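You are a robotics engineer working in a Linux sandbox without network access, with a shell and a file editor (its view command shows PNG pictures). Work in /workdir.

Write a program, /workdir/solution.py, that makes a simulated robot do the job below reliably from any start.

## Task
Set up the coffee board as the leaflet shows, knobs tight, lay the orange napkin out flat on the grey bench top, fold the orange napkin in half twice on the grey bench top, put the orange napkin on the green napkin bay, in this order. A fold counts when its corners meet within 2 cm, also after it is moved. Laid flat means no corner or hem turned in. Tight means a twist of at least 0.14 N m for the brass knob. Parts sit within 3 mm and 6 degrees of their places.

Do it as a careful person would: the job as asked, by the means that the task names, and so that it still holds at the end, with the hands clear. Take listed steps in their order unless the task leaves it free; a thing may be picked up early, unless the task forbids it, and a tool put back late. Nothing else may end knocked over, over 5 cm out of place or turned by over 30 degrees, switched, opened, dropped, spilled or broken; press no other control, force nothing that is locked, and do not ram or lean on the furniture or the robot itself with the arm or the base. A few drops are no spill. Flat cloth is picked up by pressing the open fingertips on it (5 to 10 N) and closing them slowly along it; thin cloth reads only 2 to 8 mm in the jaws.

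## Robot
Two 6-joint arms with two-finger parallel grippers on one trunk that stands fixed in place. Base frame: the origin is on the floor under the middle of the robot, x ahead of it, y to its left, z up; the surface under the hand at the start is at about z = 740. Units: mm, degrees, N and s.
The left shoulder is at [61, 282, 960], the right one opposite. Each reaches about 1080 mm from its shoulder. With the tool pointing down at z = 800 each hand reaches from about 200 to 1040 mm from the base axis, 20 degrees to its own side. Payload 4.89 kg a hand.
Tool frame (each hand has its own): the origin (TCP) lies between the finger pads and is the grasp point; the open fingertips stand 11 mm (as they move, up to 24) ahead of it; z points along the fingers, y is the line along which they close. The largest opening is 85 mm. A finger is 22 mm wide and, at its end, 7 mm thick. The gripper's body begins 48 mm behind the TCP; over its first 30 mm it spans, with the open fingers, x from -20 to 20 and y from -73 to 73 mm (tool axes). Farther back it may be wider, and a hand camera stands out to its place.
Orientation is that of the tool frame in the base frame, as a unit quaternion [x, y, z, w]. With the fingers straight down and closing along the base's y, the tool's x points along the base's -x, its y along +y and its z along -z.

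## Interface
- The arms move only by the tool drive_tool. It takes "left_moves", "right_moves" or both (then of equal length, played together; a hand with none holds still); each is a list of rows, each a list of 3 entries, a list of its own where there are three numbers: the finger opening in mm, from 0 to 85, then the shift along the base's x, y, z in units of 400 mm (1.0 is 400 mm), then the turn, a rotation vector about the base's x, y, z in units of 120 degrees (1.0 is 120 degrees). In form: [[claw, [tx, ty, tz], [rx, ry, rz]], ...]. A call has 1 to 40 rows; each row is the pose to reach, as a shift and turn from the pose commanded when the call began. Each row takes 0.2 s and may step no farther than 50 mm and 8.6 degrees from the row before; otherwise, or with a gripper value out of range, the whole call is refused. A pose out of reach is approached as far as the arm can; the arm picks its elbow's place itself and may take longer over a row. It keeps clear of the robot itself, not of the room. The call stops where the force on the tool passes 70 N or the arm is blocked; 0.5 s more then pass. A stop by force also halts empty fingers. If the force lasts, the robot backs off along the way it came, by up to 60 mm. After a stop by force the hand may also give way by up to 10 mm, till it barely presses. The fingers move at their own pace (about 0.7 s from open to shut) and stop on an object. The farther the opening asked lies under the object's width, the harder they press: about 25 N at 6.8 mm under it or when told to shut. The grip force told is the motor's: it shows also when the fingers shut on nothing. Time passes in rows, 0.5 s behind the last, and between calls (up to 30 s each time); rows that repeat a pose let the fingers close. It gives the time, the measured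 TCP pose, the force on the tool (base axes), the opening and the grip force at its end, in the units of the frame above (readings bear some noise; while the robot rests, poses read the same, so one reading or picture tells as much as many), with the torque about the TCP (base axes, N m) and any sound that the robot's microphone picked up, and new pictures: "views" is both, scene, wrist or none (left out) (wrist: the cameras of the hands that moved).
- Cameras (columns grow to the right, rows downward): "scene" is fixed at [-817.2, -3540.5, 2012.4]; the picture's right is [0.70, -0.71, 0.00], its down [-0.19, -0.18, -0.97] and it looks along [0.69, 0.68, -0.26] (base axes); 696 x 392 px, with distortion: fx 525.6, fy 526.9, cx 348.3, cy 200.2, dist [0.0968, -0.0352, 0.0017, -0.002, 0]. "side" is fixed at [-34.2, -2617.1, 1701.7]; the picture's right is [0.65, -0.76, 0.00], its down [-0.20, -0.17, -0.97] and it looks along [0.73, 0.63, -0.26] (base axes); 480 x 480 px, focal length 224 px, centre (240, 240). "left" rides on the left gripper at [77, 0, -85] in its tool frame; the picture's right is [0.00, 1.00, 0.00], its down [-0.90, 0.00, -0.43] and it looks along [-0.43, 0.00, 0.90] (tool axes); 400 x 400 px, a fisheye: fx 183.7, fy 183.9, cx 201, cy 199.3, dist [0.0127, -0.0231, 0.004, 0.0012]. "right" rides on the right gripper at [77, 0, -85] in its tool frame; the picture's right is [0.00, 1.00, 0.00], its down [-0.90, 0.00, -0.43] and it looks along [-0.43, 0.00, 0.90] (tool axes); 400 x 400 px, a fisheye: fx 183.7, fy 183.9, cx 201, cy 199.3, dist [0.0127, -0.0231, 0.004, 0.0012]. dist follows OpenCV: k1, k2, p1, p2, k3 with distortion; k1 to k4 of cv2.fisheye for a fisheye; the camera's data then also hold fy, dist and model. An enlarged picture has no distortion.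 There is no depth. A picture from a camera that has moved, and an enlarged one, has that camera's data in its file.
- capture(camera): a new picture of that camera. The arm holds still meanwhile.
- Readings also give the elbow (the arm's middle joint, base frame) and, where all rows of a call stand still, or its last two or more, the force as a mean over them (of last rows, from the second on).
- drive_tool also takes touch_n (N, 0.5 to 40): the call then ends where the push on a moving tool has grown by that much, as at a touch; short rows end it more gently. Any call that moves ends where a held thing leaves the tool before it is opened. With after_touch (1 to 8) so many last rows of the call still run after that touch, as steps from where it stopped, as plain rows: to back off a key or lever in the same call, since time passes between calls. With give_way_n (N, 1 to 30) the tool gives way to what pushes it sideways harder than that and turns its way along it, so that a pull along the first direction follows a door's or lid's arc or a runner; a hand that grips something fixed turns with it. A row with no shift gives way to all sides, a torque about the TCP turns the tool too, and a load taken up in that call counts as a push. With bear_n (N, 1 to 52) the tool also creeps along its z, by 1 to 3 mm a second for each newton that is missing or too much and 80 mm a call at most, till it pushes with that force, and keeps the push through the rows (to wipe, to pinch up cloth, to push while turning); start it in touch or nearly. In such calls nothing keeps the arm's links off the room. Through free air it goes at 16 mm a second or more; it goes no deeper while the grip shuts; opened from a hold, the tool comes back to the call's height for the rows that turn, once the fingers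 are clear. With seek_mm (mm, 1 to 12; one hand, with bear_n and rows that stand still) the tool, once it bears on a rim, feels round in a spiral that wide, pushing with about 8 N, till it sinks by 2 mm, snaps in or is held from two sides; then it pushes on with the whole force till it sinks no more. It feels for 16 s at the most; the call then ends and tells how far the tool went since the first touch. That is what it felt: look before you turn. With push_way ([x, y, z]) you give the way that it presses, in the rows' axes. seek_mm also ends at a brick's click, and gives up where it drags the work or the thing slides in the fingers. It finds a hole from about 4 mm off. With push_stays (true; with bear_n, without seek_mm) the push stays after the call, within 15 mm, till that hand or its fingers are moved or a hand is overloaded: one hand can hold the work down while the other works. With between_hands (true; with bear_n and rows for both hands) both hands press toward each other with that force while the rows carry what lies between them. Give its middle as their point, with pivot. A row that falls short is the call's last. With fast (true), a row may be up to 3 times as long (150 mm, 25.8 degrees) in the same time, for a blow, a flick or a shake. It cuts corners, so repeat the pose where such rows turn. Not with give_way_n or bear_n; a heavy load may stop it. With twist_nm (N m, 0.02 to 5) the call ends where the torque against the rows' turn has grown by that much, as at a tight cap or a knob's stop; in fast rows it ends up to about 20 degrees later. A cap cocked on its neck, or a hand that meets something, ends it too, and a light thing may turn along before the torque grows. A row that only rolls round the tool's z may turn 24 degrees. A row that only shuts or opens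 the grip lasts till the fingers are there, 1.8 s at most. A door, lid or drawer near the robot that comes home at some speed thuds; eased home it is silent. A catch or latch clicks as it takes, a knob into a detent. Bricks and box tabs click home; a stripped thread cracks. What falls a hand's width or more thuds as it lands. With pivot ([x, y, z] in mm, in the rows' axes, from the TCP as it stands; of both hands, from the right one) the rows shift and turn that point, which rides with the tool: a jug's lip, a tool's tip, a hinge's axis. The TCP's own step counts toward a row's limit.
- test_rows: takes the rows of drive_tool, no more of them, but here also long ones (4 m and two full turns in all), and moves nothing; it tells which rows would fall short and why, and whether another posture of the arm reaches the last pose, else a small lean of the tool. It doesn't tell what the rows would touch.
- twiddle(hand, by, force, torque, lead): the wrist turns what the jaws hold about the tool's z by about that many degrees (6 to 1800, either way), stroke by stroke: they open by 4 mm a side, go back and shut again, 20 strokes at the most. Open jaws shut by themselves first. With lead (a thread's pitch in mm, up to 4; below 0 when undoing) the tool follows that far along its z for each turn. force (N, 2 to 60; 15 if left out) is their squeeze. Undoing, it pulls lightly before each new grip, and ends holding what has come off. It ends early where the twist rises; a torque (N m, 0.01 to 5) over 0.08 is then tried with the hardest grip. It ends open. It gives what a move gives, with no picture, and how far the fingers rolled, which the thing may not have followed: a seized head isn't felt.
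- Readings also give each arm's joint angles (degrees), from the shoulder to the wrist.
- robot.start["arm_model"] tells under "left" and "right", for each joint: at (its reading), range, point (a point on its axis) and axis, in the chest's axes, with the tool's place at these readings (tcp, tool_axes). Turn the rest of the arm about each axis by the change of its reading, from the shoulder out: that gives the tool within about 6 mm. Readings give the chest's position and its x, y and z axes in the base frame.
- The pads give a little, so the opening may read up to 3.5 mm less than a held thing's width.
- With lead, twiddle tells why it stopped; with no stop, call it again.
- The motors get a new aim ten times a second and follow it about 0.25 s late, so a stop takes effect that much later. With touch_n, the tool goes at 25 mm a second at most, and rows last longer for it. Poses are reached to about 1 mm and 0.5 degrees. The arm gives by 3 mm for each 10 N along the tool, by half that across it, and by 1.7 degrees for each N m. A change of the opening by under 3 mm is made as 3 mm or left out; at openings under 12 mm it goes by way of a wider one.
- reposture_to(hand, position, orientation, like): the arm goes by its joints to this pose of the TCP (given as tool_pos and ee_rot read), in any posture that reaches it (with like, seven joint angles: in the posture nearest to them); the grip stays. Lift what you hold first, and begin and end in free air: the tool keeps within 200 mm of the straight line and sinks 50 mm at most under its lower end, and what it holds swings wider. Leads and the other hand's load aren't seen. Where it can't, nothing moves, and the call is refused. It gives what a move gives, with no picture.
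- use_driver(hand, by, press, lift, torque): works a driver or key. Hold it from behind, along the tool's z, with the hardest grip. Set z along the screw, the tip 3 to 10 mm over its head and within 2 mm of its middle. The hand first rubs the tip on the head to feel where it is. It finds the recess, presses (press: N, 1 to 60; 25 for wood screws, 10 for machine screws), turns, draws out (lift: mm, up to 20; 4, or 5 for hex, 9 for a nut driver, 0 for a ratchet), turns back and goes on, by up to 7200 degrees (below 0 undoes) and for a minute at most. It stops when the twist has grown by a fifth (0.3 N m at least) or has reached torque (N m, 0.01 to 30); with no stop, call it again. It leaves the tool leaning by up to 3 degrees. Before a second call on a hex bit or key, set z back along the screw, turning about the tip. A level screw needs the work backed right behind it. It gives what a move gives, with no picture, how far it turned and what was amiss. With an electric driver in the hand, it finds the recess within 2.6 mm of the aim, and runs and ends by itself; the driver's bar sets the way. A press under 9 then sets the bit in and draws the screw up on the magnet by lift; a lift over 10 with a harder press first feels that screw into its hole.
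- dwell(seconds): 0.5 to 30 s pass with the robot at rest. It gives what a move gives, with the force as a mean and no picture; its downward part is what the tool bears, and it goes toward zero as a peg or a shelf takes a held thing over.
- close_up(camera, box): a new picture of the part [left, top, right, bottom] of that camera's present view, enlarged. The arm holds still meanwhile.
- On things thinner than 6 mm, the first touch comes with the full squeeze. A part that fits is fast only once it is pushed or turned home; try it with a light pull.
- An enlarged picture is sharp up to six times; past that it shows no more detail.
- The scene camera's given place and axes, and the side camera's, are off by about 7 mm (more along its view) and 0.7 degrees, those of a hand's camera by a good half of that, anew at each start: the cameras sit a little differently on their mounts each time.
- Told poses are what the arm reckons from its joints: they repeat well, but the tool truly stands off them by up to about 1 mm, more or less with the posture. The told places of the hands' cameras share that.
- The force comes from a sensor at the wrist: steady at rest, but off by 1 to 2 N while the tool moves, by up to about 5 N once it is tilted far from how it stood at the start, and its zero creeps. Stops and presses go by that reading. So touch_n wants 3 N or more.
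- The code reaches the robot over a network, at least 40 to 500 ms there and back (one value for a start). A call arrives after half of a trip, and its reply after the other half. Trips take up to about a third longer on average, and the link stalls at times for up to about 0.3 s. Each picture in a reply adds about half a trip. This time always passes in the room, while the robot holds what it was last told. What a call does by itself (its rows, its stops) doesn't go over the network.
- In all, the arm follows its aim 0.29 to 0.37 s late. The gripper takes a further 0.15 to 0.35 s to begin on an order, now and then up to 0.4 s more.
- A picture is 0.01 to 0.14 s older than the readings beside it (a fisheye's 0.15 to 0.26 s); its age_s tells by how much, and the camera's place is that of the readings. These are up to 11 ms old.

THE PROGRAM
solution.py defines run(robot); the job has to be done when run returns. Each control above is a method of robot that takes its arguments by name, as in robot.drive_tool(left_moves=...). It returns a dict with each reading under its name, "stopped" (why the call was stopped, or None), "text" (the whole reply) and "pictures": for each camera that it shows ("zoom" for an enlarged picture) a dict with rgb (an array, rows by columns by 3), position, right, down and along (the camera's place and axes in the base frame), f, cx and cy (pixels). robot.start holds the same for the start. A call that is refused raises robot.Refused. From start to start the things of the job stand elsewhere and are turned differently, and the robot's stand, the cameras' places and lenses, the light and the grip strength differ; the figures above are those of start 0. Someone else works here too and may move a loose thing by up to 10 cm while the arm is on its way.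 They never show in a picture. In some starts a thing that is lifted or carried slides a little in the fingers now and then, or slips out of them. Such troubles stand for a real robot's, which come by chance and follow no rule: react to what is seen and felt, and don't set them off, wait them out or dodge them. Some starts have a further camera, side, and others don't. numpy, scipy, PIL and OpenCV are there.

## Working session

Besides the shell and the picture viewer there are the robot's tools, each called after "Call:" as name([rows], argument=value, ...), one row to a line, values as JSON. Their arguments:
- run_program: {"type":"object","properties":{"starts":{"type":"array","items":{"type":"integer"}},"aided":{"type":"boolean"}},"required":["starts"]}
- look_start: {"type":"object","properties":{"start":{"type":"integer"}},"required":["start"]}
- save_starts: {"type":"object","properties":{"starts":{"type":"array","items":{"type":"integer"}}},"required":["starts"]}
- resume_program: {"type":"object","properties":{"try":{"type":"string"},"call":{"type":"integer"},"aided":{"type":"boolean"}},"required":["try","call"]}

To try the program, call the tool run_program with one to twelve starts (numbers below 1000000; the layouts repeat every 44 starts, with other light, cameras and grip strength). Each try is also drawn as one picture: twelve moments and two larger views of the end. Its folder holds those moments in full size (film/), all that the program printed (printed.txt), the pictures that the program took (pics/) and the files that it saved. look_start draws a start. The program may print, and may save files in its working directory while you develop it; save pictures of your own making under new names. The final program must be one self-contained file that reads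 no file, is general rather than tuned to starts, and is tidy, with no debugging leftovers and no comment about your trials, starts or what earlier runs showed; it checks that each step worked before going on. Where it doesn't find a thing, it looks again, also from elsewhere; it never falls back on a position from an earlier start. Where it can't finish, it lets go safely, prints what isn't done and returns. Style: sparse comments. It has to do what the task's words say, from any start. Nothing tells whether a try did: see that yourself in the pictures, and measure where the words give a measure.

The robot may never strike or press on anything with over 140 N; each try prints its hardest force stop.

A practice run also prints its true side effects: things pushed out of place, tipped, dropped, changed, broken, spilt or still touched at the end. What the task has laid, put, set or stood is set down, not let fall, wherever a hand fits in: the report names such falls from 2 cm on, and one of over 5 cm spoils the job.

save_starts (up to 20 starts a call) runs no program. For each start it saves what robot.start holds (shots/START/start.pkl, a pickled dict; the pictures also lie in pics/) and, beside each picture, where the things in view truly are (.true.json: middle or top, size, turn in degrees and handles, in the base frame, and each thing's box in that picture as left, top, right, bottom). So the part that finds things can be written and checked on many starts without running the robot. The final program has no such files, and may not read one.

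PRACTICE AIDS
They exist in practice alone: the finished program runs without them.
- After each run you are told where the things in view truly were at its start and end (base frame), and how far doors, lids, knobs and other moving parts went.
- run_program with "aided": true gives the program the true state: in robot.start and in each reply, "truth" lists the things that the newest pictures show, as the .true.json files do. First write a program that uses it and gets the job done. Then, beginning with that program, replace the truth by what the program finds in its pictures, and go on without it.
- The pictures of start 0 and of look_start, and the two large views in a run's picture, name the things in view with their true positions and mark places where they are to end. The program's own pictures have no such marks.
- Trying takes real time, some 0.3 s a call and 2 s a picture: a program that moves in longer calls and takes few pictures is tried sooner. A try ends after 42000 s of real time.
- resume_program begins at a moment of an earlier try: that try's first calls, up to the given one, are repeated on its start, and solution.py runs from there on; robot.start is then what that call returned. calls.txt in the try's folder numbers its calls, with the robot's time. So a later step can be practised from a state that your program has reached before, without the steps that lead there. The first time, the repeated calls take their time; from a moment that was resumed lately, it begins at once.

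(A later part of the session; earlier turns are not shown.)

```bash
cd /workdir && cat src/g_board.py src/j_job.py
```

```text
# ---------------------------------------------------------------- handling rigid parts

def clearing(kind):
    """The opening with which the fingers pass the thing."""
    return min(85.0, kind.width + 14)


def holds(hand, kind):
    return hand.claw < kind.width and abs(hand.width - kind.width + 1.0) < 3.5


def tool(hand):
    return Place(hand.pos, hand.rot)


def grip_point(kind, place, turn):
    inset = min(15.0, (kind.height - kind.depth) / 2)
    pos = place.world((kind.depth + inset) * UP) - frame(*turn).apply((tip(kind.width) - inset) * UP)
    lean = np.radians(abs(turn[1]))
    return at(pos, max(pos[2], BENCH + 1.5 + tip(kind.width) * np.cos(lean) + 11 * np.sin(lean)))


def grips(scene, hand, thing, place, tilts=(0,), spare=12):
    """The ways in which the hand can hold the thing at this place, as (cost, side, turn)."""
    kind, ways = thing.kind, []
    for side, flip, tilt in itertools.product(kind.sides or range(0, 180, 15), (0, 180), tilts):
        turn = (wrap(place.yaw + side + flip), tilt)
        pos = grip_point(kind, place, turn)
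        if hand.reaches(pos, turn, spare) and hand.reaches(pos + 70 * UP, turn, 1):
            cost = scene.crowding(body(hand, pos, turn, clearing(kind)), [thing])
            if cost < np.inf:
                ways.append((cost + abs(tilt) / 150 + (turn[0] / 600) ** 2, side + flip, turn))
    return ways


def pairing(kind, takes, puts):
    """The cheapest way to take and put with one grip, as (cost, turn to take, turn to put)."""
    pairs = [(take[0] + put[0], take[2], put[2]) for take in takes for put in puts
             if take[2][1] == put[2][1] and (not kind.period or abs(wrap(take[1] - put[1], kind.period)) < 1)]
    return min(pairs, default=(np.inf,))


def free_spots(scene, thing, hand, yaw):
    """Bare spots of the bench where the hand could stand the thing, the near and roomy first."""
    spots = Grid((scene.front + 50, -300), (900, 760), 20).points(BENCH).reshape(-1, 3)
    room = scene.room_for(thing, spots, yaw)
    order = np.argsort(norm(spots - thing.place.pos) / 25 - np.minimum(room, 50))
    return [spots[k] for k in order if room[k] > 6 and hand.reaches(spots[k] + 100 * UP, (0, 0), 30)]


def route(scene, thing, goal):
    """The grips, hand and place for the next leg; a thing beyond one hand's reach goes by a free spot on the bench."""
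    kind, hands, tilts = thing.kind, scene.bot.hands, (0, 15, -15, 30, -30, 42, -42)
    puts = {hand: grips(scene, hand, thing, goal, spare=25) for hand in hands}
    options = [(*pairing(kind, grips(scene, hand, thing, thing.place), puts[hand]), hand, goal) for hand in hands]
    for hand in hands if min(option[0] for option in options) > 1.6 else ():
        takes = grips(scene, hand, thing, thing.place, tilts)
        leaning, tried = {take[2][1] for take in sorted(takes)[:8]}, []
        if takes and kind is not KNOB:
            cost, *turns = pairing(kind, takes, grips(scene, hand, thing, goal, tilts[1:5], 25))
            options.append((cost + 1.0, *turns, hand, goal))
        for spot in free_spots(scene, thing, hand, goal.yaw) if takes else ():
            rest = Place(spot, goal.yaw)
            if len(tried) < 5 and all(norm(spot - other) > 35 for other in tried):
                onward = min(pairing(kind, grips(scene, last, thing, rest, spare=25), puts[last])[0] for last in hands)
                if onward < np.inf:
                    cost, *turns = pairing(kind, takes, grips(scene, hand, thing, rest, leaning))
                    options.append((cost + onward + (2.5 if kind is POST else 0.6), *turns, hand, rest))
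                    tried.append(spot)
    best = min(options, key=lambda option: option[0])
    if best[0] == np.inf:
        raise Lost(f"neither hand can get at the {kind.name}")
    return best[1:]


def lower(hand, goal, turn, step=5.0, touch=5.0):
    """Down to the goal, ending early at a touch; tells how much of the way is left."""
    reply = hand.go((goal, turn), step=step, touch_n=touch)
    if "left the tool" in (reply["stopped"] or ""):
        raise Trouble("the held thing slipped out")
    return hand.pos[2] - goal[2]


def refind(scene, thing):
    """Searches for a thing that is no longer where it was."""
    log('refind', thing.kind.name)  #dev
    scene.things.remove(thing)
    known = list(scene.things)
    find_all(scene, [thing.kind], thing.place.pos)
    found = [other for other in scene.all(thing.kind) if other not in known]
    scene.things = known + [thing]
    if not found:
        raise Lost(f"the {thing.kind.name} is not to be found upright on the bench")
    thing.place = found[0].place


def take(scene, hand, thing, turn):
    """Looks at the thing from just above, grips and lifts it; False where it has to be planned anew."""
    kind = thing.kind
    pos, rise = grip_point(kind, thing.place, turn), kind.height - kind.depth + 32
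    travel(scene, hand, pos + rise * UP, turn, 85)
    place = pinpoint(hand, kind, thing.place, 8, True)
    if place is None:
        refind(scene, thing)
        return False
    log(' seen', kind.name, place.pos, 'moved', place.pos - thing.place.pos, versus(scene.bot, kind.name, place))  #dev
    turned = wrap(place.yaw - thing.place.yaw) if kind.period else 0.0
    moved, thing.place = norm(place.pos - thing.place.pos), place
    if moved > 4 or abs(turned) > 8:
        return False
    turn = (turn[0] + turned, turn[1])
    pos = grip_point(kind, place, turn)
    guarded(hand.go((pos + (rise - 22) * UP, turn, clearing(kind)), (None,), (None,)))
    if lower(hand, pos, turn) < 2.5:
        hand.grip(max(kind.width - 8, 0))
    log(' gripped', kind.name, hand.width, hand.pos - pos, hand.force, scene.bot.now[hand.name + '_grasp_force'])  #dev
    if not holds(hand, kind):
        withdraw(hand, kind)
        return False
    thing.held = tool(hand).inverse() * place
    axis = thing.held.rot.apply(UP)
    thing.held = Place(thing.held.pos * [1, 0, 1], Rot.from_rotvec(np.cross(axis, axis * [1, 0, 1])) * thing.held.rot)
    thing.gripped = thing.held
    guarded(hand.go((hand.pos + 28 * UP,), step=10))
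    return True


def withdraw(hand, kind):
    hand.grip(clearing(kind))
    guarded(hand.go((hand.pos + (kind.height - kind.depth + 32) * UP,), (None, None, 85), (None,), (None,), step=20))


def check_hold(hand, thing):
    """Measures how the thing sits in the fingers now, for it may have slid down in them."""
    kind, first, last = thing.kind, tool(hand) * thing.gripped, tool(hand) * thing.held
    if not holds(hand, kind):
        raise Trouble(f"the {kind.name} slipped out")
    view = close_up(hand, np.r_[kind.hull(last, 6), kind.hull(last) - 12 * UP, kind.hull(last) + 4 * UP])
    starts = [Place(first.pos - by * UP, first.rot) for by in range(-9 * (kind is POST), 19, 3)] + [last]
    slack, axes = [0.7, 0.5, 1.2, 1, 1.2, 3 * (kind is MUG)], tool(hand)
    if kind is LID:
        # Held by its short knob, it tips between the pads where its plug meets the rim.
        slack, axes = [0.15, 0.3, 1.2, 0.3, 2.5, 0], tool(hand) * Place((tip(kind.width) - 5) * UP)
        starts += [axes * Place(np.zeros(3), Rot.from_euler("y", by, degrees=True)) * axes.inverse() * last for by in (-9, -5, 5, 9)]
    places = [fit(kind.edges, start, [view], slack, (2, 1.2, 0.7, 0.5), axes) for start in starts]
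    thing.place = max(places, key=lambda place: support(kind.edges, place, view) - norm(place.pos - last.pos) / 200)
    keep('held_' + kind.name.replace(' ', '_'), view, (thing.place.pos, thing.place.rot.as_quat()))  #dev
    log(' held', kind.name, hand.width, 'change', thing.place.pos - first.pos, (thing.place.rot * first.rot.inv()).as_rotvec(degrees=True), support(kind.edges, thing.place, view), versus(hand.bot, kind.name, thing.place))  #dev
    thing.held = tool(hand).inverse() * thing.place


def aim(thing, goal, yaw):
    """The tool pose, near this yaw, that brings the held thing level onto the goal."""
    axis = thing.held.rot.apply(UP)
    tilt = np.degrees(np.arctan2(-axis[0], -axis[2]))
    if thing.kind.period:
        yaw += wrap(goal.yaw - Place(np.zeros(3), frame(yaw, tilt) * thing.held.rot).yaw, thing.kind.period)
    return goal.pos - frame(yaw, tilt).apply(thing.held.pos), (yaw, tilt)


def hover(scene, hand, thing, goal, yaw, height):
    pos, turn = aim(thing, goal, yaw)
    travel(scene, hand, pos + height * UP, turn, load=thing)
    check_hold(hand, thing)


def descend(hand, thing, goal, entry):
    """Lets the held thing down until it bears; tells how far above the goal it then stands."""
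    pos, turn = aim(thing, goal, hand.turn[0])
    level = max(hand.pos[2] + 3, pos[2] + entry + 3)
    guarded(hand.go((at(hand.pos, level),), (at(pos, level), turn), (None,)))
    if level < pos[2] + entry + 6 or lower(hand, pos + (entry + 4) * UP, turn) < 2:
        for _ in range(3):
            if entry and norm((hand.pos - pos)[:2]) > 0.25:
                hand.shift(at(pos - hand.pos, 0), 2)
        lower(hand, pos - 5 * UP, turn, 0.8 if entry in range(1, 20) else 1.5, 3.5)
    if hand.pos[2] - pos[2] > entry + 2 or thing.kind is LID:
        check_hold(hand, thing)
    thing.place = tool(hand) * thing.held
    log(' down', thing.kind.name, thing.place.pos - goal.pos, hand.force, versus(hand.bot, thing.kind.name, thing.place))  #dev
    return thing.place.pos[2] - goal.pos[2]


def hemmed_in(hand):
    """Whether the held thing meets a wall on either side, as it does in its socket."""
    across, forces = hand.rot.apply([0, 1, 0]), []
    hand.shift(3 * UP, 2)
    for by in (2, -4, 2):
        hand.shift(by * across, 3)
        hand.shift([0, 0, 0], 2)
        forces.append(hand.force @ across)
    hand.shift(-2 * UP, 2)
    log(' hemmed', np.array(forces))  #dev
    return abs(forces[1] - forces[0]) > 2


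def set_down(scene, hand, thing, rest, yaw):
    """Stands the held thing on a bare spot of the bench."""
    for _ in range(4):
        hover(scene, hand, thing, rest, yaw, 40)
        scene.note_cloth(picture(hand))
        if scene.room_for(thing, rest.pos, rest.yaw) > 0:
            if descend(hand, thing, rest, 0) < 3:
                thing.place = Place(at(thing.place.pos, BENCH), thing.place.yaw)
                return withdraw(hand, thing.kind)
            scene.cloth = np.r_[scene.cloth, [rest.pos]]
        rest, yaw = next_spot(scene, hand, thing), hand.turn[0]
    raise Lost(f"there is no bare spot for the {thing.kind.name}")


def next_spot(scene, hand, thing):
    for spot in free_spots(scene, thing, hand, thing.place.yaw):
        rest = Place(spot, thing.place.yaw)
        pos, turn = aim(thing, rest, hand.turn[0])
        if hand.reaches(pos, turn) and scene.crowding(body(hand, pos, turn, clearing(thing.kind)), [thing]) < 1:
            return rest
    raise Lost(f"there is no bare spot for the {thing.kind.name}")


def check_board(scene, hand):
    """Where the board lies as seen from the hand's present pose."""
    board = scene.one(BOARD)
    view = close_up(hand, board.place.world(dots((-15, 200), (-105, 105), 16)))
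    place = fit(BOARD.edges, board.place, [view], doubt(BOARD, 2, 1, 1, 0.2), (5, 3, 2, 1.2, 0.8, 0.5))
    keep('board', view, (place.pos, place.rot.as_quat()))  #dev
    log(' board', place.pos - board.place.pos, place.yaw - board.place.yaw, place.lean, support(BOARD.edges, place, view))  #dev
    if support(BOARD.edges, place, view) < 0.35:
        return None
    place = Place(at(place.pos, BENCH), place.yaw)
    if norm(place.pos - board.place.pos) > 1.5:
        scene.move_board(place)
    return place


def offset_of(hand, edges, place):
    """How far a part that is to take another stands off its place on the board."""
    points = place.world(np.concatenate([edge(place.local(hand.pos)) for edge in edges])[:, 0])
    view = close_up(hand, points[:, None] + ring(np.zeros(3), 12, 4))
    starts = [Place(place.pos + shift, place.rot) for shift in (np.zeros(3), *ring(np.zeros(3), 1.8, 6))]
    found = max((fit(edges, start, [view], [1.5, 1.5, 0, 0, 0, 0], (1.5, 1, 0.7, 0.5)) for start in starts),
                key=lambda found: support(edges, found, view) - norm(found.pos - place.pos) / 40)
    keep('guide', view, (found.pos, found.rot.as_quat()))  #dev
    log(' guide', found.pos - place.pos, support(edges, found, view))  #dev
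    return (found.pos - place.pos) * (support(edges, found, view) > 0.5)


def insert(scene, hand, thing, seat, yaw, entry, guide):
    """Carries the held thing over its seat and feels for the way in; tells whether it went home."""
    kind = thing.kind
    pecks = sorted(dots(range(-3, 4), range(-2, 3), 0), key=lambda peck: np.hypot(peck[0], 1.6 * peck[1]))
    for attempt in range(4):
        hover(scene, hand, thing, scene.one(BOARD).place * seat, yaw, entry + 32)
        board, yaw = check_board(scene, hand), hand.turn[0]
        if board is None:
            return False
        goal = board * seat
        if guide is not None:
            goal.pos += offset_of(hand, STUD if guide.kind is POST else guide.kind.edges, board * guide.seat)
        for peck in [pecks[max(attempt - 1, 0)]] if kind is KNOB else pecks[:11 + 8 * attempt]:
            nudge = spin(yaw).apply(peck) * (0.8 if kind is POST else 1.3)
            left = descend(hand, thing, Place(goal.pos + nudge, goal.rot), entry)
            if kind is LID and thing.place.lean > 3.5:
                continue
            if left < np.clip(entry / 2 - 1.5, 2, 10) and (kind is not POST or hemmed_in(hand)):
                log(' in', kind.name, attempt, peck)  #dev
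                return True
            if not entry / 2 < left < entry + 3:
                break
        if kind is KNOB:
            # It may have caught the thread, and would then pull the post out.
            guarded(hand.go((None, (yaw + 60, hand.turn[1]))))
    return False


def screw_down(hand):
    """Turns a knob that sits on its stud until it is tight."""
    for _ in range(7):
        reply = hand.bot.call("twiddle", hand=hand.name, by=1800, force=20, torque=0.2, lead=1.0)
        hand.claw, hand.turn[0] = hand.width, heading(hand.rot.apply([-1, 0, 0]))
        log(' twiddle', reply['stopped'], reply.get('fingers rolled'), hand.pos, reply.get('sound'))  #dev
        said = reply["stopped"] or ""
        twist = re.search(r"about (\d+\.\d+) N m", said)
        if "torque asked for" in said or twist and float(twist[1]) > 0.165:
            return
        if "nothing" in said:
            raise Trouble("the knob came off its stud")
    print("Not confirmed: one knob did not reach the full twist.")


def sits_right(scene, hand, thing, goal):
    """Looks at a part that has been let go, if need be from two more sides."""
    kind = thing.kind
    thing.place = goal
    for swing in (0, 70, -140):
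        if swing:
            turn = (hand.turn[0] + swing, 0)
            travel(scene, hand, within_reach(hand, goal.pos + (kind.height + 70) * UP, turn), turn, 85)
        place = pinpoint(hand, kind, goal, 5, True)
        if place is not None:
            log(' after', kind.name, place.pos - goal.pos, wrap(place.yaw - goal.yaw, kind.period or 1), versus(scene.bot, kind.name, goal))  #dev
            thing.place = place
            if norm(place.pos - goal.pos) < 2.6 and abs(wrap(place.yaw - goal.yaw, kind.period or 1)) < 5 and place.lean < 4:
                return True
    return False


def install(scene, thing, seat, entry, guide=None, final=None):
    """Brings one part to its seat on the board; entry is how deep it goes in, guide the part that takes it."""
    kind = thing.kind
    for _ in range(10):
        goal = scene.one(BOARD).place * seat
        taking, putting, hand, rest = route(scene, thing, goal)
        log('route', kind.name, hand.name, np.array(taking), np.array(putting), 'relay' if rest is not goal else '', rest.pos)  #dev
        try:
            park(scene, hand.other)
            if not take(scene, hand, thing, taking):
                continue
            if rest is not goal:
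                set_down(scene, hand, thing, rest, putting[0])
            elif not insert(scene, hand, thing, seat, putting[0], entry, guide):
                set_down(scene, hand, thing, next_spot(scene, hand, thing), hand.turn[0])
                recheck_board(scene, hand)
            else:
                if kind is KNOB:
                    screw_down(hand)
                withdraw(hand, kind)
                board = check_board(scene, hand) or scene.one(BOARD).place
                if sits_right(scene, hand, thing, board * (final or seat)) or kind is KNOB:
                    thing.seat = final or seat
                    return
        except Trouble as trouble:
            log(' trouble', trouble, hand.width, hand.pos, [x for x in true(scene.bot, {v: k for k, v in _NM.items()}[kind.name])])  #dev
            make_safe(scene, hand, thing)
    raise Lost(f"the {kind.name} could not be put in its place")


def make_safe(scene, hand, thing):
    """After a mishap: stands down what the hand still holds, and gets the hand clear."""
    hand.turn[0] = heading(hand.rot.apply([0, 1, 0])) - 90
    if thing.held is not None and holds(hand, thing.kind):
        thing.place = tool(hand) * thing.held
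        set_down(scene, hand, thing, next_spot(scene, hand, thing), hand.turn[0])
    else:
        if hand.claw < thing.kind.width:
            thing.place = Place(at(hand.pos, thing.place.pos[2]), thing.place.yaw)
        withdraw(hand, thing.kind)


def recheck_board(scene, hand):
    """Finds the board anew, and moves its parts along with it."""
    board = scene.one(BOARD)
    look_over(scene, hand, board.place.pos - [60, 0, 0])
    chart = Chart(picture(hand), Grid.around(board.place.pos, 380, 2.0))
    _, guess = chart.search(BOARD, Grid.around(board.place.pos, 120, 3.0), yaws=board.place.yaw + np.arange(-12, 13, 3.0))[0]
    scene.move_board(pinpoint(hand, BOARD, guess, 10, True) or board.place)


def set_up_board(scene):
    """The leaflet's steps: posts, mug, bridge, knobs, dripper, filter, the three pots, the lid."""
    def seat(xy, z):
        return Place(at(xy, z))

    posts = sorted(scene.all(POST), key=lambda post: -post.place.pos[1])
    for post, socket in zip(posts, SOCKETS):
        install(scene, post, seat(socket, 8), 19)
    install(scene, scene.one(MUG), seat(WELLS["mug"], 8), 8)
    install(scene, scene.one(BRIDGE), seat(WELLS["mug"], 118), 20)
    for knob, post, socket in zip(scene.all(KNOB), posts, SOCKETS):
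        install(scene, knob, seat(socket, 134.4), 4, post, seat(socket, 128))
    install(scene, scene.one(DRIPPER), seat(WELLS["mug"], 116.5), 12, scene.one(BRIDGE))
    install(scene, scene.one(FILTER), seat(WELLS["mug"], 136), 42)
    for kind in (SUGAR, MILK, GLASS):
        install(scene, scene.one(kind), seat(WELLS[kind.name], 8), 8)
    install(scene, scene.one(LID), seat(WELLS["sugar pot"], 41.7), 7, scene.one(SUGAR))


# ---------------------------------------------------------------- the whole job

def move_holder(scene, rests):
    """Stands the empty post holder on the handiest of these places; tells where it was taken from."""
    holder, origin, tilts = scene.one(HOLDER), None, (0, 15, 30)
    for _ in range(6):
        options = [(*pairing(HOLDER, grips(scene, hand, holder, holder.place, tilts), grips(scene, hand, holder, rest, tilts)), hand, rest)
                   for hand in scene.bot.hands for rest in rests]
        _, *turns, hand, rest = min(options, key=lambda option: option[0], default=(0, None, None))
        if not turns:
            break
        try:
            park(scene, hand.other)
            if take(scene, hand, holder, turns[0]):
                origin = origin or holder.place
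                set_down(scene, hand, holder, rest, turns[1][0])
                holder.place = pinpoint(hand, HOLDER, holder.place, 8, True) or holder.place
                log('holder at', holder.place.pos, holder.place.yaw, 'for', rest.pos, rest.yaw, 'from', origin.pos, origin.yaw)  #dev
                if norm(holder.place.pos - rest.pos) < 15:
                    return origin
        except Trouble as trouble:
            log(' trouble', trouble)  #dev
            make_safe(scene, hand, holder)
    raise Lost("the post holder could not be moved")


def clear_bench(scene):
    """Sets the post holder aside if it stands where the napkin is to lie; tells where it stood."""
    holder, line = scene.one(HOLDER), scene.front + 350
    look_over(scene, scene.bot.right, holder.place.pos - [60, 0, 0])
    scene.note_cloth(picture(scene.bot.right))
    place = pinpoint(scene.bot.right, HOLDER, holder.place, 12, True)
    if place is None:
        refind(scene, holder)
    else:
        holder.place = place
    depth = np.ptp(holder.place.world(HOLDER.shell)[:, 0]) / 2
    if holder.place.pos[0] - depth > line:
        return None
    spots = [at((line + depth + 10, holder.place.pos[1] - by), BENCH) for by in range(0, 250, 50)]
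    return move_holder(scene, [Place(spot, holder.place.yaw) for spot in spots if scene.room_for(holder, spot, holder.place.yaw) > 15])


def let_go(scene):
    """Lowers whatever a hand still holds until it bears, opens the hand and takes it up."""
    for hand in scene.bot.hands:
        if hand.claw <= hand.width - 0.7 and hand.pos[2] < 1150:
            hand.go((at(hand.pos, BENCH + 30),), step=5, touch_n=5)
        hand.grip(min(hand.width + 16, 85))
        hand.go((at(hand.pos, max(hand.pos[2], 1000)),), (None, (0, 0), 85), step=20)


def run(robot):
    scene, home = Scene(Bot(robot)), None
    undone = ["setting up the coffee board", "laying the napkin flat, folding it and putting it on its bay"]
    try:
        survey(scene)
        set_up_board(scene)
        board_done(scene)  #dev
        undone.pop(0)
        home = clear_bench(scene)
        fold_and_stow(scene)
        log('NAPKIN DONE', scene.bot.now['time'])  #dev
        undone.pop(0)
    except (Trouble, Lost) as reason:
        log('TROUBLE', repr(reason))  #dev
        print(f"Not done: {'; '.join(undone)} ({reason}).")
        let_go(scene)
    try:
        if home is not None:
            scene.cloth = np.zeros((0, 3))
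            move_holder(scene, [home])
        for hand in scene.bot.hands:
            park(scene, hand)
    except (Trouble, Lost) as reason:
        log('TROUBLE', repr(reason))  #dev
        print(f"Not done: tidying up ({reason}).")
        let_go(scene)
```

```bash
cd /workdir && cat dev/mk.sh dev/devhead.py dev/shim.py dev/full.py dev/s1.py dev/lib.py; ls runs | tail -30; df -h /workdir | tail -1; nproc
```

```text
#!/bin/bash
# usage: mk.sh experiment.py  -> solution.py = src + dev helpers + experiment
cd /workdir; cat src/*.py dev/devhead.py "$@" > solution.py; python3 -c "import ast;ast.parse(open('/workdir/solution.py').read())"; date
# ---- dev only
import time as _time, pickle as _pickle
_T0=[None]
def log(*a):
    with open('log.txt','a') as f:
        with np.printoptions(precision=2,suppress=True,linewidth=200): print(*[round(x,2) if isinstance(x,float) else x for x in a],file=f)
_N=[0]
def trace(bot,name,args,reply):
    _N[0]+=1
    if _T0[0] is None: _T0[0]=_time.time()
    hs=[h for h in bot.hands if h.name+'_moves' in args or args.get('hand')==h.name or args.get('camera')==h.name]
    o={k:v for k,v in args.items() if not k.endswith('_moves')}
    extra=[l for l in reply['text'].split('\n') if not l.startswith(('time','left_','right_','chest','left joints','right joints'))]
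    with open('trace.txt','a') as f:
        print(_N[0],f"t={bot.now['time']} rt={_time.time()-_T0[0]:.0f}",name,o,*[f"{h.name} {h.pos.tolist()} w={h.width} F={h.force.tolist()}" for h in hs if name!='close_up'],'STOP:'+str(reply['stopped']) if reply.get('stopped') else '',extra if name!='close_up' else '',file=f)
def true(bot,name):
    t=bot.now.get('truth'); 
    if t is None: return []
    t=t['things'] if isinstance(t,dict) else t
    return [x for x in t if x['name']==name]
# ---- end dev
_K=[0]
def keep(tag,v,extra=None):
    _K[0]+=1
    with open(f'v{_K[0]:03d}_{tag}.pkl','wb') as f:
        _pickle.dump(dict(tag=tag,hand=v.hand.name,data=dict(v.data),tool=(v.tool[0],v.tool[1].as_quat(),v.tool[2]),extra=extra,mount=v.hand.mount,white=v.hand.white,call=_N[0]),f)
_NM={'coffee board':'board','coffee dripper':'dripper','mesh filter':'filter','enamel mug':'mug','sugar pot':'sugar pot','milk pot':'milk pot','small water glass':'glass','sugar pot lid':'lid','stand bridge':'bridge','stand post':'post','brass knob':'knob','post holder':'post holder','leaflet':'leaflet'}
def versus(bot,name,place):
    t=bot.now.get('truth')
    if t is None: return ''
    t=t['things'] if isinstance(t,dict) else t
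    c=[x for x in t if _NM.get(x['name'])==name and 'centre' in x]
    if not c: return 'no truth'
    x=min(c,key=lambda x:norm(np.array(x['centre'])-place.pos)); p=at(x['centre'],x['foot_top_z'][0])
    if name=='mug': p=p-10.5*way(x['yaw']-90)
    return f"[err {np.round(place.pos-p,1).tolist()} yaw {wrap(place.yaw-x['yaw'],90 if name=='post' else 180):.1f} truetilt {x['tilt']}]"
ARM={'left': {'at': [11.33, 13.51, 0.0, 89.94, 103.45, 90.0, 11.36], 'range': [[-170.0, 170.0], [-95.0, 112.0], [0.0, 0.0], [2.0, 164.0], [-66.0, 273.0], [-170.0, 170.0], [-175.0, 175.0]], 'point': [[60.0, 420.0, 0.0], [32.9, 284.7, 0.0], [32.9, 284.7, 0.0], [155.9, 393.6, 413.2], [529.8, 318.7, 322.1], [504.8, 194.2, 322.1], [602.9, 174.6, 222.1]], 'axis': [[0.0, 0.0, -1.0], [0.1965, 0.9805, 0.0], [0.0, 0.0, 0.0], [0.1965, 0.9805, 0.0], [-0.1965, -0.9805, 0.0], [0.9805, -0.1965, 0.0001], [-0.0001, 0.0001, 1.0]], 'slides': [False, False, False, False, False, False, False], 'tcp': [602.9, 174.5, 80.1], 'tool_axes': [[-1.0, -0.0005, -0.0001], [-0.0005, 1.0, -0.0001], [0.0001, -0.0001, -1.0]]}, 'right': {'at': [-1.73, 16.61, 0.0, 86.59, 103.27, 89.95, -1.7], 'range': [[-170.0, 170.0], [-95.0, 112.0], [0.0, 0.0], [2.0, 164.0], [-66.0, 273.0], [-170.0, 170.0], [-175.0, 175.0]], 'point': [[60.0, -420.0, 0.0], [64.2, -282.1, 0.0], [64.2, -282.1, 0.0], [181.7, -416.7, 407.3], [563.1, -428.2, 317.7], [567.0, -301.2, 317.7], [667.1, -304.2, 217.9]], 'axis': [[0.0, 0.0, 1.0], [0.0301, 0.9995, 0.0], [0.0, 0.0, 0.0], [0.0301, 0.9995, 0.0], [-0.0301, -0.9995, 0.0], [-0.9995, 0.0301, -0.0013], [0.0013, 0.0008, -1.0]], 'slides': [False, False, False, False, False, False, False], 'tcp': [667.2, -304.1, 75.8], 'tool_axes': [[-1.0, 0.0005, -0.0013], [0.0005, 1.0, 0.0008], [0.0013, 0.0008, -1.0]]}}
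class Shim:
    def __init__(s,robot):
        s.r=robot; st=dict(robot.start); pics={}
        for n in ('left','right'):
            rep=robot.capture(camera=n); st.update(rep); pics[n]=rep['pictures'][n]
        st['pictures']=pics; st.setdefault('arm_model',ARM); s.start=st
    def __getattr__(s,k): return getattr(s.r,k)
def resumed(robot):
    b=Bot(Shim(robot))
    for h in b.hands:
        h.claw=0.0 if h.width<9 else min(85.0,h.width); z=h.rot.apply(UP); h.turn[0]=heading(h.rot.apply([0,1,0]))-90
        h.turn[1]=round(np.degrees(np.arctan2(z@way(h.turn[0]),-z[2])))
    return b
def restore(robot,state):
    b=resumed(robot); sc=Scene(b); K={k.name:k for k in COUNTS}
    sc.things=[Thing(K[n],Place(p,y)) for n,p,y in state['things']]; sc.fronts=state['fronts']
    for h,(m,w) in zip(b.hands,state['hands']): h.mount=np.array(m); h.white=np.array(w)
    return b,sc
import traceback
_run=run
def run(robot):
    _CAP[0]=1700
    try: _run(robot)
    except Exception as e: log('CRASH',traceback.format_exc()[-900:] if not isinstance(e,Capped) else 'capped')
import traceback
def run(robot):
    b=Bot(robot); sc=Scene(b)
    try:
        survey(sc)
        log('front',sc.fronts,'t',b.now['time'])
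        _pickle.dump([(t.kind.name,t.place.pos,t.place.yaw) for t in sc.things],open('things.pkl','wb'))
        set_up_board(sc)
        log('BOARD DONE',b.now['time'])
        _pickle.dump(dict(things=[(t.kind.name,t.place.pos,t.place.yaw) for t in sc.things],fronts=sc.fronts,cloth=sc.cloth,hands=[(h.mount,h.white) for h in b.hands]),open('state.pkl','wb'))
        log('STATE',repr(dict(things=[(t.kind.name,t.place.pos.round(2).tolist(),round(float(t.place.yaw),2)) for t in sc.things],fronts=[float(sc.front)],hands=[(h.mount.round(3).tolist(),h.white.tolist()) for h in b.hands])))
    except Exception as e: log('TROUBLE',traceback.format_exc())
import sys,glob,pickle,json,os
exec(''.join(open(f).read() for f in sorted(glob.glob('/workdir/src/*.py'))))
def trace(*a): pass
def keep(*a): pass
def versus(*a): return ''
def log(*a): print(*a)
np.set_printoptions(precision=2,suppress=True,linewidth=200)
class FH:
    def __init__(s,name): s.name=name; s.white=None; s.mount=np.zeros(6); s.side=1 if name=='left' else -1
def views(d,pat='*'):
    H={n:FH(n) for n in('left','right')}; out=[]
    for f in sorted(glob.glob(f'{d}/v[0-9][0-9][0-9]_{pat}.pkl')):
        r=pickle.load(open(f,'rb')); h=H[r['hand']]; h.pos,h.rot,h.width=r['tool'][0],Rot.from_quat(r['tool'][1]),r['tool'][2]
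        if 'mount' in r:
            h=FH(r['hand']); h.pos,h.rot,h.width=r['tool'][0],Rot.from_quat(r['tool'][1]),r['tool'][2]; h.mount=r['mount']; h.white=r['white']
        v=View(r['data'],h); v.call=r.get('call'); v.tag=r['tag']; v.file=f; v.extra=r.get('extra'); out.append(v)
    return out
def bgr(v,s=1):
    im=np.clip(v.rgb,0,255).astype(np.uint8)[:,:,::-1].copy()
    return cv2.resize(im,None,fx=s,fy=s,interpolation=cv2.INTER_CUBIC) if s!=1 else im
sys.path.insert(0,'/workdir/dev')
from mg import montage
def show(ims,cols=4,out='/workdir/dev/m.png',rot=False,size=None): montage(ims,out,cols,rot,size)
def draw(v,items,s=2,text=None):
    im=bgr(v,s)
    for model,place in items:
        pairs=place.world(outline(model,place,v)); 
        if not len(pairs): continue
        px=v.project(pairs[:,0]); _,_,w,near=match(v,pairs,0.6)
        for p,ok in zip(px,(w>.3)&near):
            cv2.circle(im,tuple(np.round(((p+.5)*s-.5)*8).astype(int)),int(9+2*s),(0,255,0) if ok else (255,0,255),-1,cv2.LINE_AA,3)
    if text: cv2.putText(im,text,(3,18),0,.55,(255,255,255),3); cv2.putText(im,text,(3,18),0,.55,(0,0,0),1)
    return im
def measure(build,g0,items,slack,reaches=(1.5,1,.7,.5,.5),mount=False,gs=2.0):
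    """joint fit of shape parameters; items: list of [place, views]"""
    keys=list(g0); g=np.array([g0[k] for k in keys],float); free=np.flatnonzero(slack)
    for reach in reaches:
        hands=list({id(v.hand):v.hand for _,vs in items for v in vs}.values()) if mount else []
        n=len(g)+len(items)*len(free)+6*len(hands)
        H=np.zeros((n,n)); b=np.zeros(n); rows=[]
        M=build(**dict(zip(keys,g))); Ms=[build(**dict(zip(keys,g+1e-3*np.eye(len(g))[k]))) for k in range(len(g))]
        for i,(pl,vs) in enumerate(items):
            for v in vs:
                v.mounted(v.hand.mount); e=outline(M,pl,v); q,a,w,_=match(v,pl.world(e),reach)
                f=lambda pl,e:((v.project(pl.world(e[:,0]))-q)*a).sum(1)
                r=f(pl,e); J=np.zeros((len(r),n))
                for k,m in enumerate(Ms):
                    e2=outline(m,pl,v)
                    if len(e2)==len(e): J[:,k]=(f(pl,e2)-r)/1e-3
                for j,k in enumerate(free):
                    d=np.eye(6)[k]*.01; J[:,len(g)+i*len(free)+j]=(f(Place(pl.pos+d[:3],Rot.from_rotvec(d[3:],degrees=True)*pl.rot),e)-r)/.01
                if mount:
                    o=len(g)+len(items)*len(free)+6*[id(h) for h in hands].index(id(v.hand))
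                    for k in range(6): v.mounted(v.hand.mount+np.eye(6)[k]*.01); J[:,o+k]=(f(pl,e)-r)/.01
                    v.mounted(v.hand.mount)
                rows.append((J,r,w,np.full(len(r),max(.5,.3*reach*v.focal[0]/norm(pl.pos-v.eye)))))
        J,r,w,wd=[np.concatenate(x) for x in zip(*rows)]; st=np.zeros(n)
        pri=np.r_[np.full(len(g),gs),np.tile(np.array(slack)[free],len(items)),np.tile([3,3,3,.5,.5,.5],len(hands))]**-2.0
        for _ in range(6):
            W=w/(1+((r+J@st)/wd)**2)/(4*wd**2); st=-np.linalg.solve(J.T@(J*W[:,None])+np.diag(pri),J.T@(W*r))
        g+=st[:len(g)]
        for i,it in enumerate(items):
            d=np.zeros(6); d[free]=st[len(g)+i*len(free):len(g)+(i+1)*len(free)]; it[0]=Place(it[0].pos+d[:3],Rot.from_rotvec(d[3:],degrees=True)*it[0].rot)
        for j,h in enumerate(hands): o=len(g)+len(items)*len(free)+6*j; h.mount=h.mount+st[o:o+6]
    for _,vs in items:
        for v in vs: v.mounted(v.hand.mount)
    return dict(zip(keys,np.round(g,2).tolist()))
from ov import truth
def startviews(n):
    s=pickle.load(open(f'/workdir/shots/{n}/start.pkl','rb')); out=[]
    for k in('left','right'):
        h=FH(k); h.pos,h.rot,h.width=np.array(s[k+'_tool_pos']),Rot.from_quat(s[k+'_ee_rot']),85.
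        out.append(View(s['pictures'][k],h))
    return out

KINDS={k.name.replace(' ','_'):k for k in COUNTS}
def checks(d,pat='*',sel=None,cols=6,size=320):
    ims=[]
    for v in views(d,pat):
        k=KINDS.get(v.tag.replace('held_',''))
        if k is None or v.extra is None: continue
        pl=Place(v.extra[0],Rot.from_quat(v.extra[1])); s,c=support(k.edges,pl,v),colouring(k,pl,v)
        if sel and not sel(v,s,c): continue
        ims.append(draw(v,[(k.edges,pl)],1,f'{os.path.basename(v.file)[1:4]} {v.tag} {s:.2f} {c:.2f}'))
    return ims
055_start3
055_start7
055_start8
055_start9
056_start10
057_start10
058_start13
058_start15
058_start16
058_start17
058_start18
058_start19
058_start2
058_start20
058_start3
058_start7
058_start8
058_start9
059_start22
059_start23
059_start24
059_start25
059_start26
059_start27
059_start30
059_start32
059_start38
059_start48
059_start63
059_start77
/dev/vda        252G  6.1G   76G   8% /
2
```

```bash
cd /workdir && cat src/h_cloth.py
```

```text
# ---------------------------------------------------------------- seeing cloth

SIDE = 272.0
QUARTERS = np.array([(-1, 1, 0), (1, 1, 0), (1, -1, 0), (-1, -1, 0)], float)  # near left, far left, far right, near right


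def largest(mask):
    labels, count = ndimage.label(ndimage.binary_opening(mask))
    return ndimage.binary_fill_holes(labels == np.bincount(labels[labels > 0]).argmax()) if count else labels > 0


class Sheet:
    """The napkin as some pictures show it, laid out on the level that it lies on."""

    def __init__(self, scene, views, centre, reach=330, board=None):
        self.views, self.grid = views, Grid.around(centre, reach, 1.5)
        self.level = BENCH + (12 if board else 2)
        points = self.grid.points(self.level)
        ground = np.abs(board.place.local(points) - BAY)[..., :2].max(-1) < 88 if board else points[..., 0] > scene.front + 5
        seen = [scene.open_to(view, points, [board]) & ground for view in views]
        self.masks = [largest(known & (likeness(view.tones(points), "orange") > 0.9)) for view, known in zip(views, seen)]
        self.mask = largest(np.any(self.masks, 0) & np.all([mask | ~known for mask, known in zip(self.masks, seen)], 0))
        self.share = self.mask.sum() * (self.grid.pitch / SIDE) ** 2
        if self.share < 0.04:
            raise Trouble("the napkin is not where it was")
        fringe = ndimage.binary_dilation(self.mask, iterations=2)
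        self.overhangs, self.cut = (fringe & ~ground).sum() > 10, (fringe & ground & ~np.any(seen, 0)).sum() > 10
        self.depths = ndimage.distance_transform_edt(self.mask) * self.grid.pitch
        self.middle = at(points[self.mask].mean(0), BENCH)
        cells = max(cv2.findContours(self.mask.astype(np.uint8), cv2.RETR_EXTERNAL, cv2.CHAIN_APPROX_NONE)[0], key=len)[:, 0]
        line = self.grid.place(ndimage.gaussian_filter1d(cells[:, ::-1].astype(float), 1.0, 0, mode="wrap"), BENCH)
        run = np.cumsum(norm(line - np.roll(line, 1, 0)))
        line = np.column_stack([np.interp(np.arange(0, run[-1], 2.0), run, c, period=run[-1]) for c in line.T])
        self.outline = line if np.cross(line, np.roll(line, -1, 0))[:, 2].sum() > 0 else line[::-1]
        centre, size, angle = cv2.minAreaRect(line[:, :2].astype(np.float32))
        self.place = Place(at(centre, BENCH), wrap(angle, 90))
        self.size = np.array(size[::-1] if round((angle - self.place.yaw) / 90) % 2 else size)

    def depth(self, points):
        """How far points lie inside the outline."""
        return self.grid.read(self.depths, np.reshape(points, (-1, 3)))

    def angles(self, span):
        """The outline's inner angle at each of its points, between its neighbours this far away."""
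        ahead, behind = (np.roll(self.outline, by, 0) - self.outline for by in (-span // 2, span // 2))
        return (heading(behind.T) - heading(ahead.T)) % 360

    def tips(self):
        """Where on the outline it comes to a point, and at what angle."""
        angles = (self.angles(16) + self.angles(40)) / 2
        index = np.flatnonzero((angles < 150) & (angles <= ndimage.minimum_filter1d(angles, 25, mode="wrap")))
        return index, angles[index]

    def corner(self, guess, outward):
        """The farthest point of the cloth in that direction near the guess; two pictures give its height."""
        found = []
        for view, mask in zip(self.views, self.masks):
            points = self.grid.place(np.argwhere(mask), self.level)
            points = points[norm((points - guess)[:, :2]) < 50]
            if len(points):
                far = points @ outward
                point = points[far > far.max() - 1.5].mean(0) + 0.7 * outward
                if view.shows(ring(point, 7, 8)).all():
                    found.append((point, (view.eye - point) / (view.eye[2] - self.level)))
        if not found:
            raise Trouble("a corner of the napkin is hidden")
        (a, up_a), (b, up_b) = found[0], found[-1]
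        rise = np.clip((a - b) @ (up_b - up_a) / ((up_b - up_a) @ (up_b - up_a) + 1e-3), -1, 25)
        return (a + b + rise * (up_a + up_b)) / 2

    def corners(self):
        outwards = unit(self.place.rot.apply(QUARTERS))
        return np.array([self.corner(self.outline[(self.outline @ outward).argmax()], outward) for outward in outwards])

    def chamfers(self):
        """How far each corner falls short of the point where its two hems would meet."""
        shorts = []
        for outward in unit(self.place.rot.apply(QUARTERS)):
            line = np.roll(self.outline, -(self.outline @ outward).argmax(), 0)
            hems = line[9:24], line[-24:-9]
            normals = [np.cross(hem[-1] - hem[0], UP)[:2] for hem in hems]
            meeting = np.linalg.lstsq(normals, [normal @ hem.mean(0)[:2] for normal, hem in zip(normals, hems)], rcond=0.05)[0]
            shorts.append((meeting - line[0, :2]) @ outward[:2])
        return np.array(shorts)

    def squareness(self):
        """The shortest side, and the bluntest corner's angle."""
        index = (self.outline @ self.place.rot.apply(QUARTERS).T).argmax(0)
        corners = self.outline[index]
        return norm(corners - np.roll(corners, 1, 0)).min(), self.angles(30)[index].max()


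# ---------------------------------------------------------------- moving the hands on cloth

def fingertips(point, height=0.0, opening=0.0):
    """The TCP that puts the upright fingertips this high over a point of the bench."""
    return at(point, BENCH + height + tip(opening))


def bulk(hand, pos, turn, opening=0.0):
    """The hand, wrist and forearm as balls (x, y, z, radius)."""
    rot, half = frame(*turn), opening / 2
    balls = np.array([(0, 0, 10, 14 + half), (0, 0, -35, 36 + half), (0, 39 + half / 4, -62, 27), (0, -39 - half / 4, -62, 27),
                      (-35, 0, -100, 28), (45, 0, -100, 28), (80, 0, -100, 26), (0, 0, -150, 48), (0, 0, -hand.length, 64)], float)
    balls[:, :3] = rot.apply(balls[:, :3]) + pos
    joint = hand.posture(pos, rot)[3]
    back = unit(hand.base + 450 * UP - joint)
    arm = [(*point, 62) for point in ((joint + balls[-1, :3]) / 2, joint, joint + 110 * back, joint + 220 * back)]
    return np.r_[balls, arm]


def hands_apart(poses, opening):
    """The gap between the two arms in these poses."""
    a, b = (bulk(hand, pos, turn, opening) for hand, (pos, turn) in poses.items())
    return (norm(a[:, None, :3] - b[:, :3]) - a[:, None, 3] - b[:, 3]).min()


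def arm_room(scene, hand, pos, turn):
    """The gap between the wrist or forearm and the nearest thing."""
    balls = bulk(hand, pos, turn)[7:]
    return min((np.hypot(*np.maximum(thing.gaps(balls[:, :3]), 0)) - balls[:, 3:]).min() for thing in scene.things)


def move(stops, **options):
    """Takes one hand or both through their stops, and makes sure that they got there."""
    hand = next(iter(stops))
    reply = hand.bot.together(*map(stops.get, hand.bot.hands), **options) if len(stops) == 2 else hand.go(*stops[hand], **options)
    guarded(reply)
    for hand, own in stops.items():
        goals = [stop[0] for stop in own if stop[0] is not None]
        if goals and norm(hand.pos - goals[-1]) > 12:
            log('SHORT', hand.name, hand.pos, goals[-1], hand.turn, hand.bot.now[hand.name + '_joint angles'], reply['text'][-300:])  #dev
            raise Trouble(f"the {hand.name} hand did not get to its place")


def bring(scene, poses, opening):
    """Brings one hand or both to poses (position, turn); a hand with none makes way."""
    for hand in poses if len(poses) == 1 else ():
        if abs(hand.other.pos[1] - poses[hand][0][1]) < 400 or abs(hand.other.pos[1] - hand.pos[1]) < 250:
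            park(scene, hand.other)
    move({hand: way_to(scene, hand, pos, turn, opening) for hand, (pos, turn) in poses.items()})


def look(scene, reach=240):
    """Finds the napkin on the bench, with one camera on either side above it."""
    spots = [(scene.front + 170, scene.one(BOARD).place.pos[1] + y) for y in (-400, -650, -150, 100)]
    for _ in range(8):
        centre = at(scene.napkin, BENCH)
        above = at(np.maximum(centre + [20, 0, 0], [scene.front + 100, -np.inf, 0]), 1040)
        bring(scene, {hand: (within_reach(hand, above + [0, 150 * hand.side, 0], (0, 0)), (0, 0)) for hand in scene.bot.hands}, 85)
        try:
            sheet = Sheet(scene, [close_up(hand, ring(centre, reach)) for hand in scene.bot.hands], centre, reach + 90)
            scene.napkin = sheet.middle
            if not sheet.cut or reach > 300:
                return sheet
        except Trouble:
            if reach > 300:
                scene.napkin, spots = spots[0], spots[1:] + spots[:1]
        reach = min(reach + 110, 320)
    raise Lost("the napkin is not to be found on the bench")


def touch_down(scene, pins, opening, height=50, level=0.0):
    """Stands the fingertips just over the cloth; pins gives each hand its point and yaw."""
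    bring(scene, {hand: (fingertips(point, level + height), (yaw, 0)) for hand, (point, yaw) in pins.items()}, opening)
    move({hand: [(fingertips(point, level + 3, opening),), (None,)] for hand, (point, _) in pins.items()}, step=20)


def bear(paths, force):
    """Presses down along paths of (opening, level shift, turn)."""
    for hand, rows in paths.items():
        hand.claw, hand.turn[0] = float(rows[-1][0]), hand.turn[0] + rows[-1][2]
    moves = {hand.name + "_moves": [[float(claw), list(at(shift, 0) / 400), [0, 0, turn / 120]] for claw, shift, turn in rows]
             for hand, rows in paths.items()}
    guarded(hand.bot.call("drive_tool", **moves, bear_n=force))


def lift_off(hands, height=60):
    move({hand: [(hand.pos + 14 * UP,), (hand.pos + height * UP,)] for hand in hands}, step=15)


def ramp(count):
    """Shares of a move in so many steps, with a rest before and after."""
    count = int(np.clip(np.ceil(count), 1, 35))
    return np.r_[0, 0, 0, np.arange(1, count + 1) / count, 1, 1]


def slide(scene, sheet, centre, goal, turn=0.0, hand=None):
    """Presses on the napkin and takes it along: its point centre goes to the goal, and it turns about it."""
    centre, goal = at(centre, BENCH), at(goal, BENCH)
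    count = int(norm(goal - centre) / 330) + 1
    best = (-np.inf,)
    spots = sheet.grid.points(BENCH)[::5, ::5][sheet.mask[::5, ::5]]
    ends = goal + spin(turn).apply(spots - centre)
    lead = (spots - sheet.middle) @ (goal - centre) / (norm(goal - centre) + 3 * abs(turn) + 1e-6)
    for yaw in np.arange(-75, 91, 15.0):
        firm = np.min([sheet.depth(spots + by * way(yaw + 90)) for by in (-44, 44)], 0)
        merit = 4 * np.minimum(firm, 24) + 0.3 * lead - 0.2 * norm(spots - sheet.middle) - abs(yaw + turn / 2) / 30
        merit -= 5 * np.maximum(scene.front + 22 + 44 * abs(way(yaw + turn)[1]) - ends[:, 0], 0)
        best = max(best, (merit.max(), yaw, merit.argmax()))
    _, yaw, k = best
    ways = [(spots[k], yaw), (ends[k], yaw + turn)]
    hand = hand or max(scene.bot.hands, key=lambda hand: min(hand.posture(fingertips(p), frame(y))[0] for p, y in ways))
    touch_down(scene, {hand: ways[0]}, 80, 75)
    for part in range(count):
        shares = (part + ramp(max(norm(ends[k] - spots[k]) / 10, abs(turn) / 6) / count)) / count
        path = [centre + (goal - centre) * s + spin(turn * s).apply(spots[k] - centre) for s in shares]
        bear({hand: [(80, point - path[0], turn * (s - shares[0])) for point, s in zip(path, shares)]}, 4)
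    lift_off([hand])
    scene.napkin, scene.hems = goal + spin(turn).apply(sheet.middle - centre), scene.hems + turn


def pull(scene, paths, turns):
    """Both hands press on the napkin and take two of its points along their paths, turning as they go."""
    hands = scene.bot.hands
    touch_down(scene, {hand: (path[0], -turns[-1] / 2) for hand, path in zip(hands, paths)}, 16)
    bear({hand: [(16, point - path[0], turn) for point, turn in zip(path, turns)] for hand, path in zip(hands, paths)}, 5)
    log('  pull', turns[-1], [hand.force for hand in hands])  #dev
    lift_off(hands)


def wipe_hem(scene, sheet):
    """Slides the near hem over the bench's edge and back, which unrolls whatever is tucked under it."""
    hand, centre = scene.bot.right, sheet.place.pos
    for lead, goal in ((-25, scene.front + sheet.size[0] / 2 - 65), (sheet.size[0] / 2 - 55, workplace(scene)[0])):
        shift = np.array([goal - centre[0], 0, 0])
        touch_down(scene, {hand: (centre + [lead, 0, 0], 0)}, 80)
        bear({hand: [(80, s * shift, 0) for s in ramp(norm(shift) / 11)]}, 4)
        lift_off([hand])
        scene.napkin = centre = centre + shift


def has_cloth(hand):
    return hand.claw == 0 and 0.7 < hand.width < 14


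def check_cloth(hands):
    if not all(map(has_cloth, hands)):
        raise Trouble("the napkin slipped out of the fingers")


def pinch(scene, nips, opening, level=0.0):
    """Gathers the cloth under the fingertips; where there is room the inner finger stays, so as not to pull against the other hand."""
    inward = {hand: way(yaw - 90 * hand.side) for hand, (_, yaw) in nips.items()}
    creep = (len(nips) - 1) / 2
    while creep > 0 and hands_apart({hand: (fingertips(point + creep * opening * inward[hand]), (yaw, 0))
                                     for hand, (point, yaw) in nips.items()}, 0) < 0:
        creep -= 0.0625
    touch_down(scene, nips, opening, level=level)
    claws = [opening] * 5 + list(range(opening - 4, 2, -4)) + [0] * 4
    bear({hand: [(claw, inward[hand] * (opening - claw) * creep, 0) for claw in claws] for hand in nips}, 7)
    move({hand: [(hand.pos + 14 * UP,), (None,)] for hand in nips}, step=7)
    log('  pinch', opening, creep, [(hand.name, hand.width, hand.force[1]) for hand in nips])  #dev


def tauten(bot, most):
    """Draws the hands apart until the cloth between them is tight; tells how far they went in all."""
    across, before = unit(at(bot.left.pos - bot.right.pos, 0)), norm(bot.left.pos - bot.right.pos)
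    steps = np.linspace(0, most / 2, int(np.clip(most / 4, 2, 40)) + 1)[1:]
    bot.call("drive_tool", **{hand.name + "_moves": [[0, list(across * hand.side * step / 400), [0, 0, 0]] for step in steps]
                              for hand in bot.hands}, touch_n=3)
    log('  taut', before, norm(bot.left.pos - bot.right.pos), [(hand.width, hand.force[1]) for hand in bot.hands])  #dev
    return norm(bot.left.pos - bot.right.pos) - before


def carry(bot, stops, step=35.0):
    """Moves the cloth between the upright hands through stops (x, y, fingertip height), turning it to face ahead."""
    across, middle = at(bot.left.pos - bot.right.pos, 0), (bot.left.pos + bot.right.pos) / 2
    now, paths = np.r_[middle - fingertips((0, 0)), heading(across) - 90], {hand: [] for hand in bot.hands}
    first = now[3]
    for stop in stops:
        goal = np.r_[stop, 0]
        for state in np.linspace(now, goal, int(abs(now[3]) / 12) + 2)[1:]:
            for hand in bot.hands:
                point = at(state, 0) + hand.side * norm(across) / 2 * way(state[3] + 90)
                paths[hand].append((fingertips(point, state[2]), (hand.turn[0] + state[3] - first, 0)))
        now = goal
    move({hand: path + [(None,)] for hand, path in paths.items()}, step=step)


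def draw_back(hands):
    """Draws the open fingers out lengthwise, and takes the hands up and upright."""
    backs = {hand: hand.pos - hand.rot.apply(50 * UP) for hand in hands}
    move({hand: [(back,)] for hand, back in backs.items()}, step=12)
    move({hand: [(at(back, max(back[2], 900)),), (at(back, max(back[2], 960)), (0, 0, 0))] for hand, back in backs.items()})


# ---------------------------------------------------------------- gripping cloth by its faces

def sidelong(hand, point, height, flip=0.0, opening=0.0):
    """The stop that puts the lower pad's tip there, the hand lying along the bench's edge; flip 1 turns it over."""
    across = np.interp(point[1] * hand.side, (-190, -90), (1, 0))  # reaching across, the wrist nears the bench and its stop
    turn = (-hand.side * (76 + 28 * flip), 54 - 5 * across, -hand.side * (90 + (165 - 12 * across) * flip))
    below = frame(*turn[:2]).apply([opening / 2, 0, tip(opening)])
    return at(point, BENCH + height) - below, turn, opening


def scoop(scene, corners, depth):
    """Takes corners that hang over the bench's front edge between the pads; tells where the pads' tips are."""
    tips = {hand: np.array([scene.front - 13, corner[1] - hand.side * depth, BENCH]) for hand, corner in corners.items()}
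    clear = {hand: point + [0, hand.side * (depth + 25), 0] for hand, point in tips.items()}
    halfway = {hand: (at(point + [20, 45 * hand.side, 0], 900), (-41 * hand.side, 25, -45 * hand.side)) for hand, point in clear.items()}
    bring(scene, halfway, 78)
    move({hand: [sidelong(hand, point, 50, 0, 78), (None,)] for hand, point in clear.items()}, step=40)
    move({hand: [sidelong(hand, clear[hand], -44, 0, 78), sidelong(hand, point, -44, 0, 78), (None,)]
          for hand, point in tips.items()}, step=15)
    move({hand: [sidelong(hand, point, 0, 0, 78), (None,)] +
          [sidelong(hand, point, 2, 0, opening) for opening in (64, 50, 37, 24, 12, 0, 0, 0, 0)]
          for hand, point in tips.items()}, step=8)
    log('  scoop', [(hand.width, hand.force) for hand in tips])  #dev
    if not all(map(has_cloth, tips)):
        move({hand: [sidelong(hand, point, 0, 0, 78)] * 4 + [sidelong(hand, point, -30, 0, 78)] for hand, point in tips.items()}, step=15)
        raise Trouble("a corner of the napkin missed the pads")
    return tips
```

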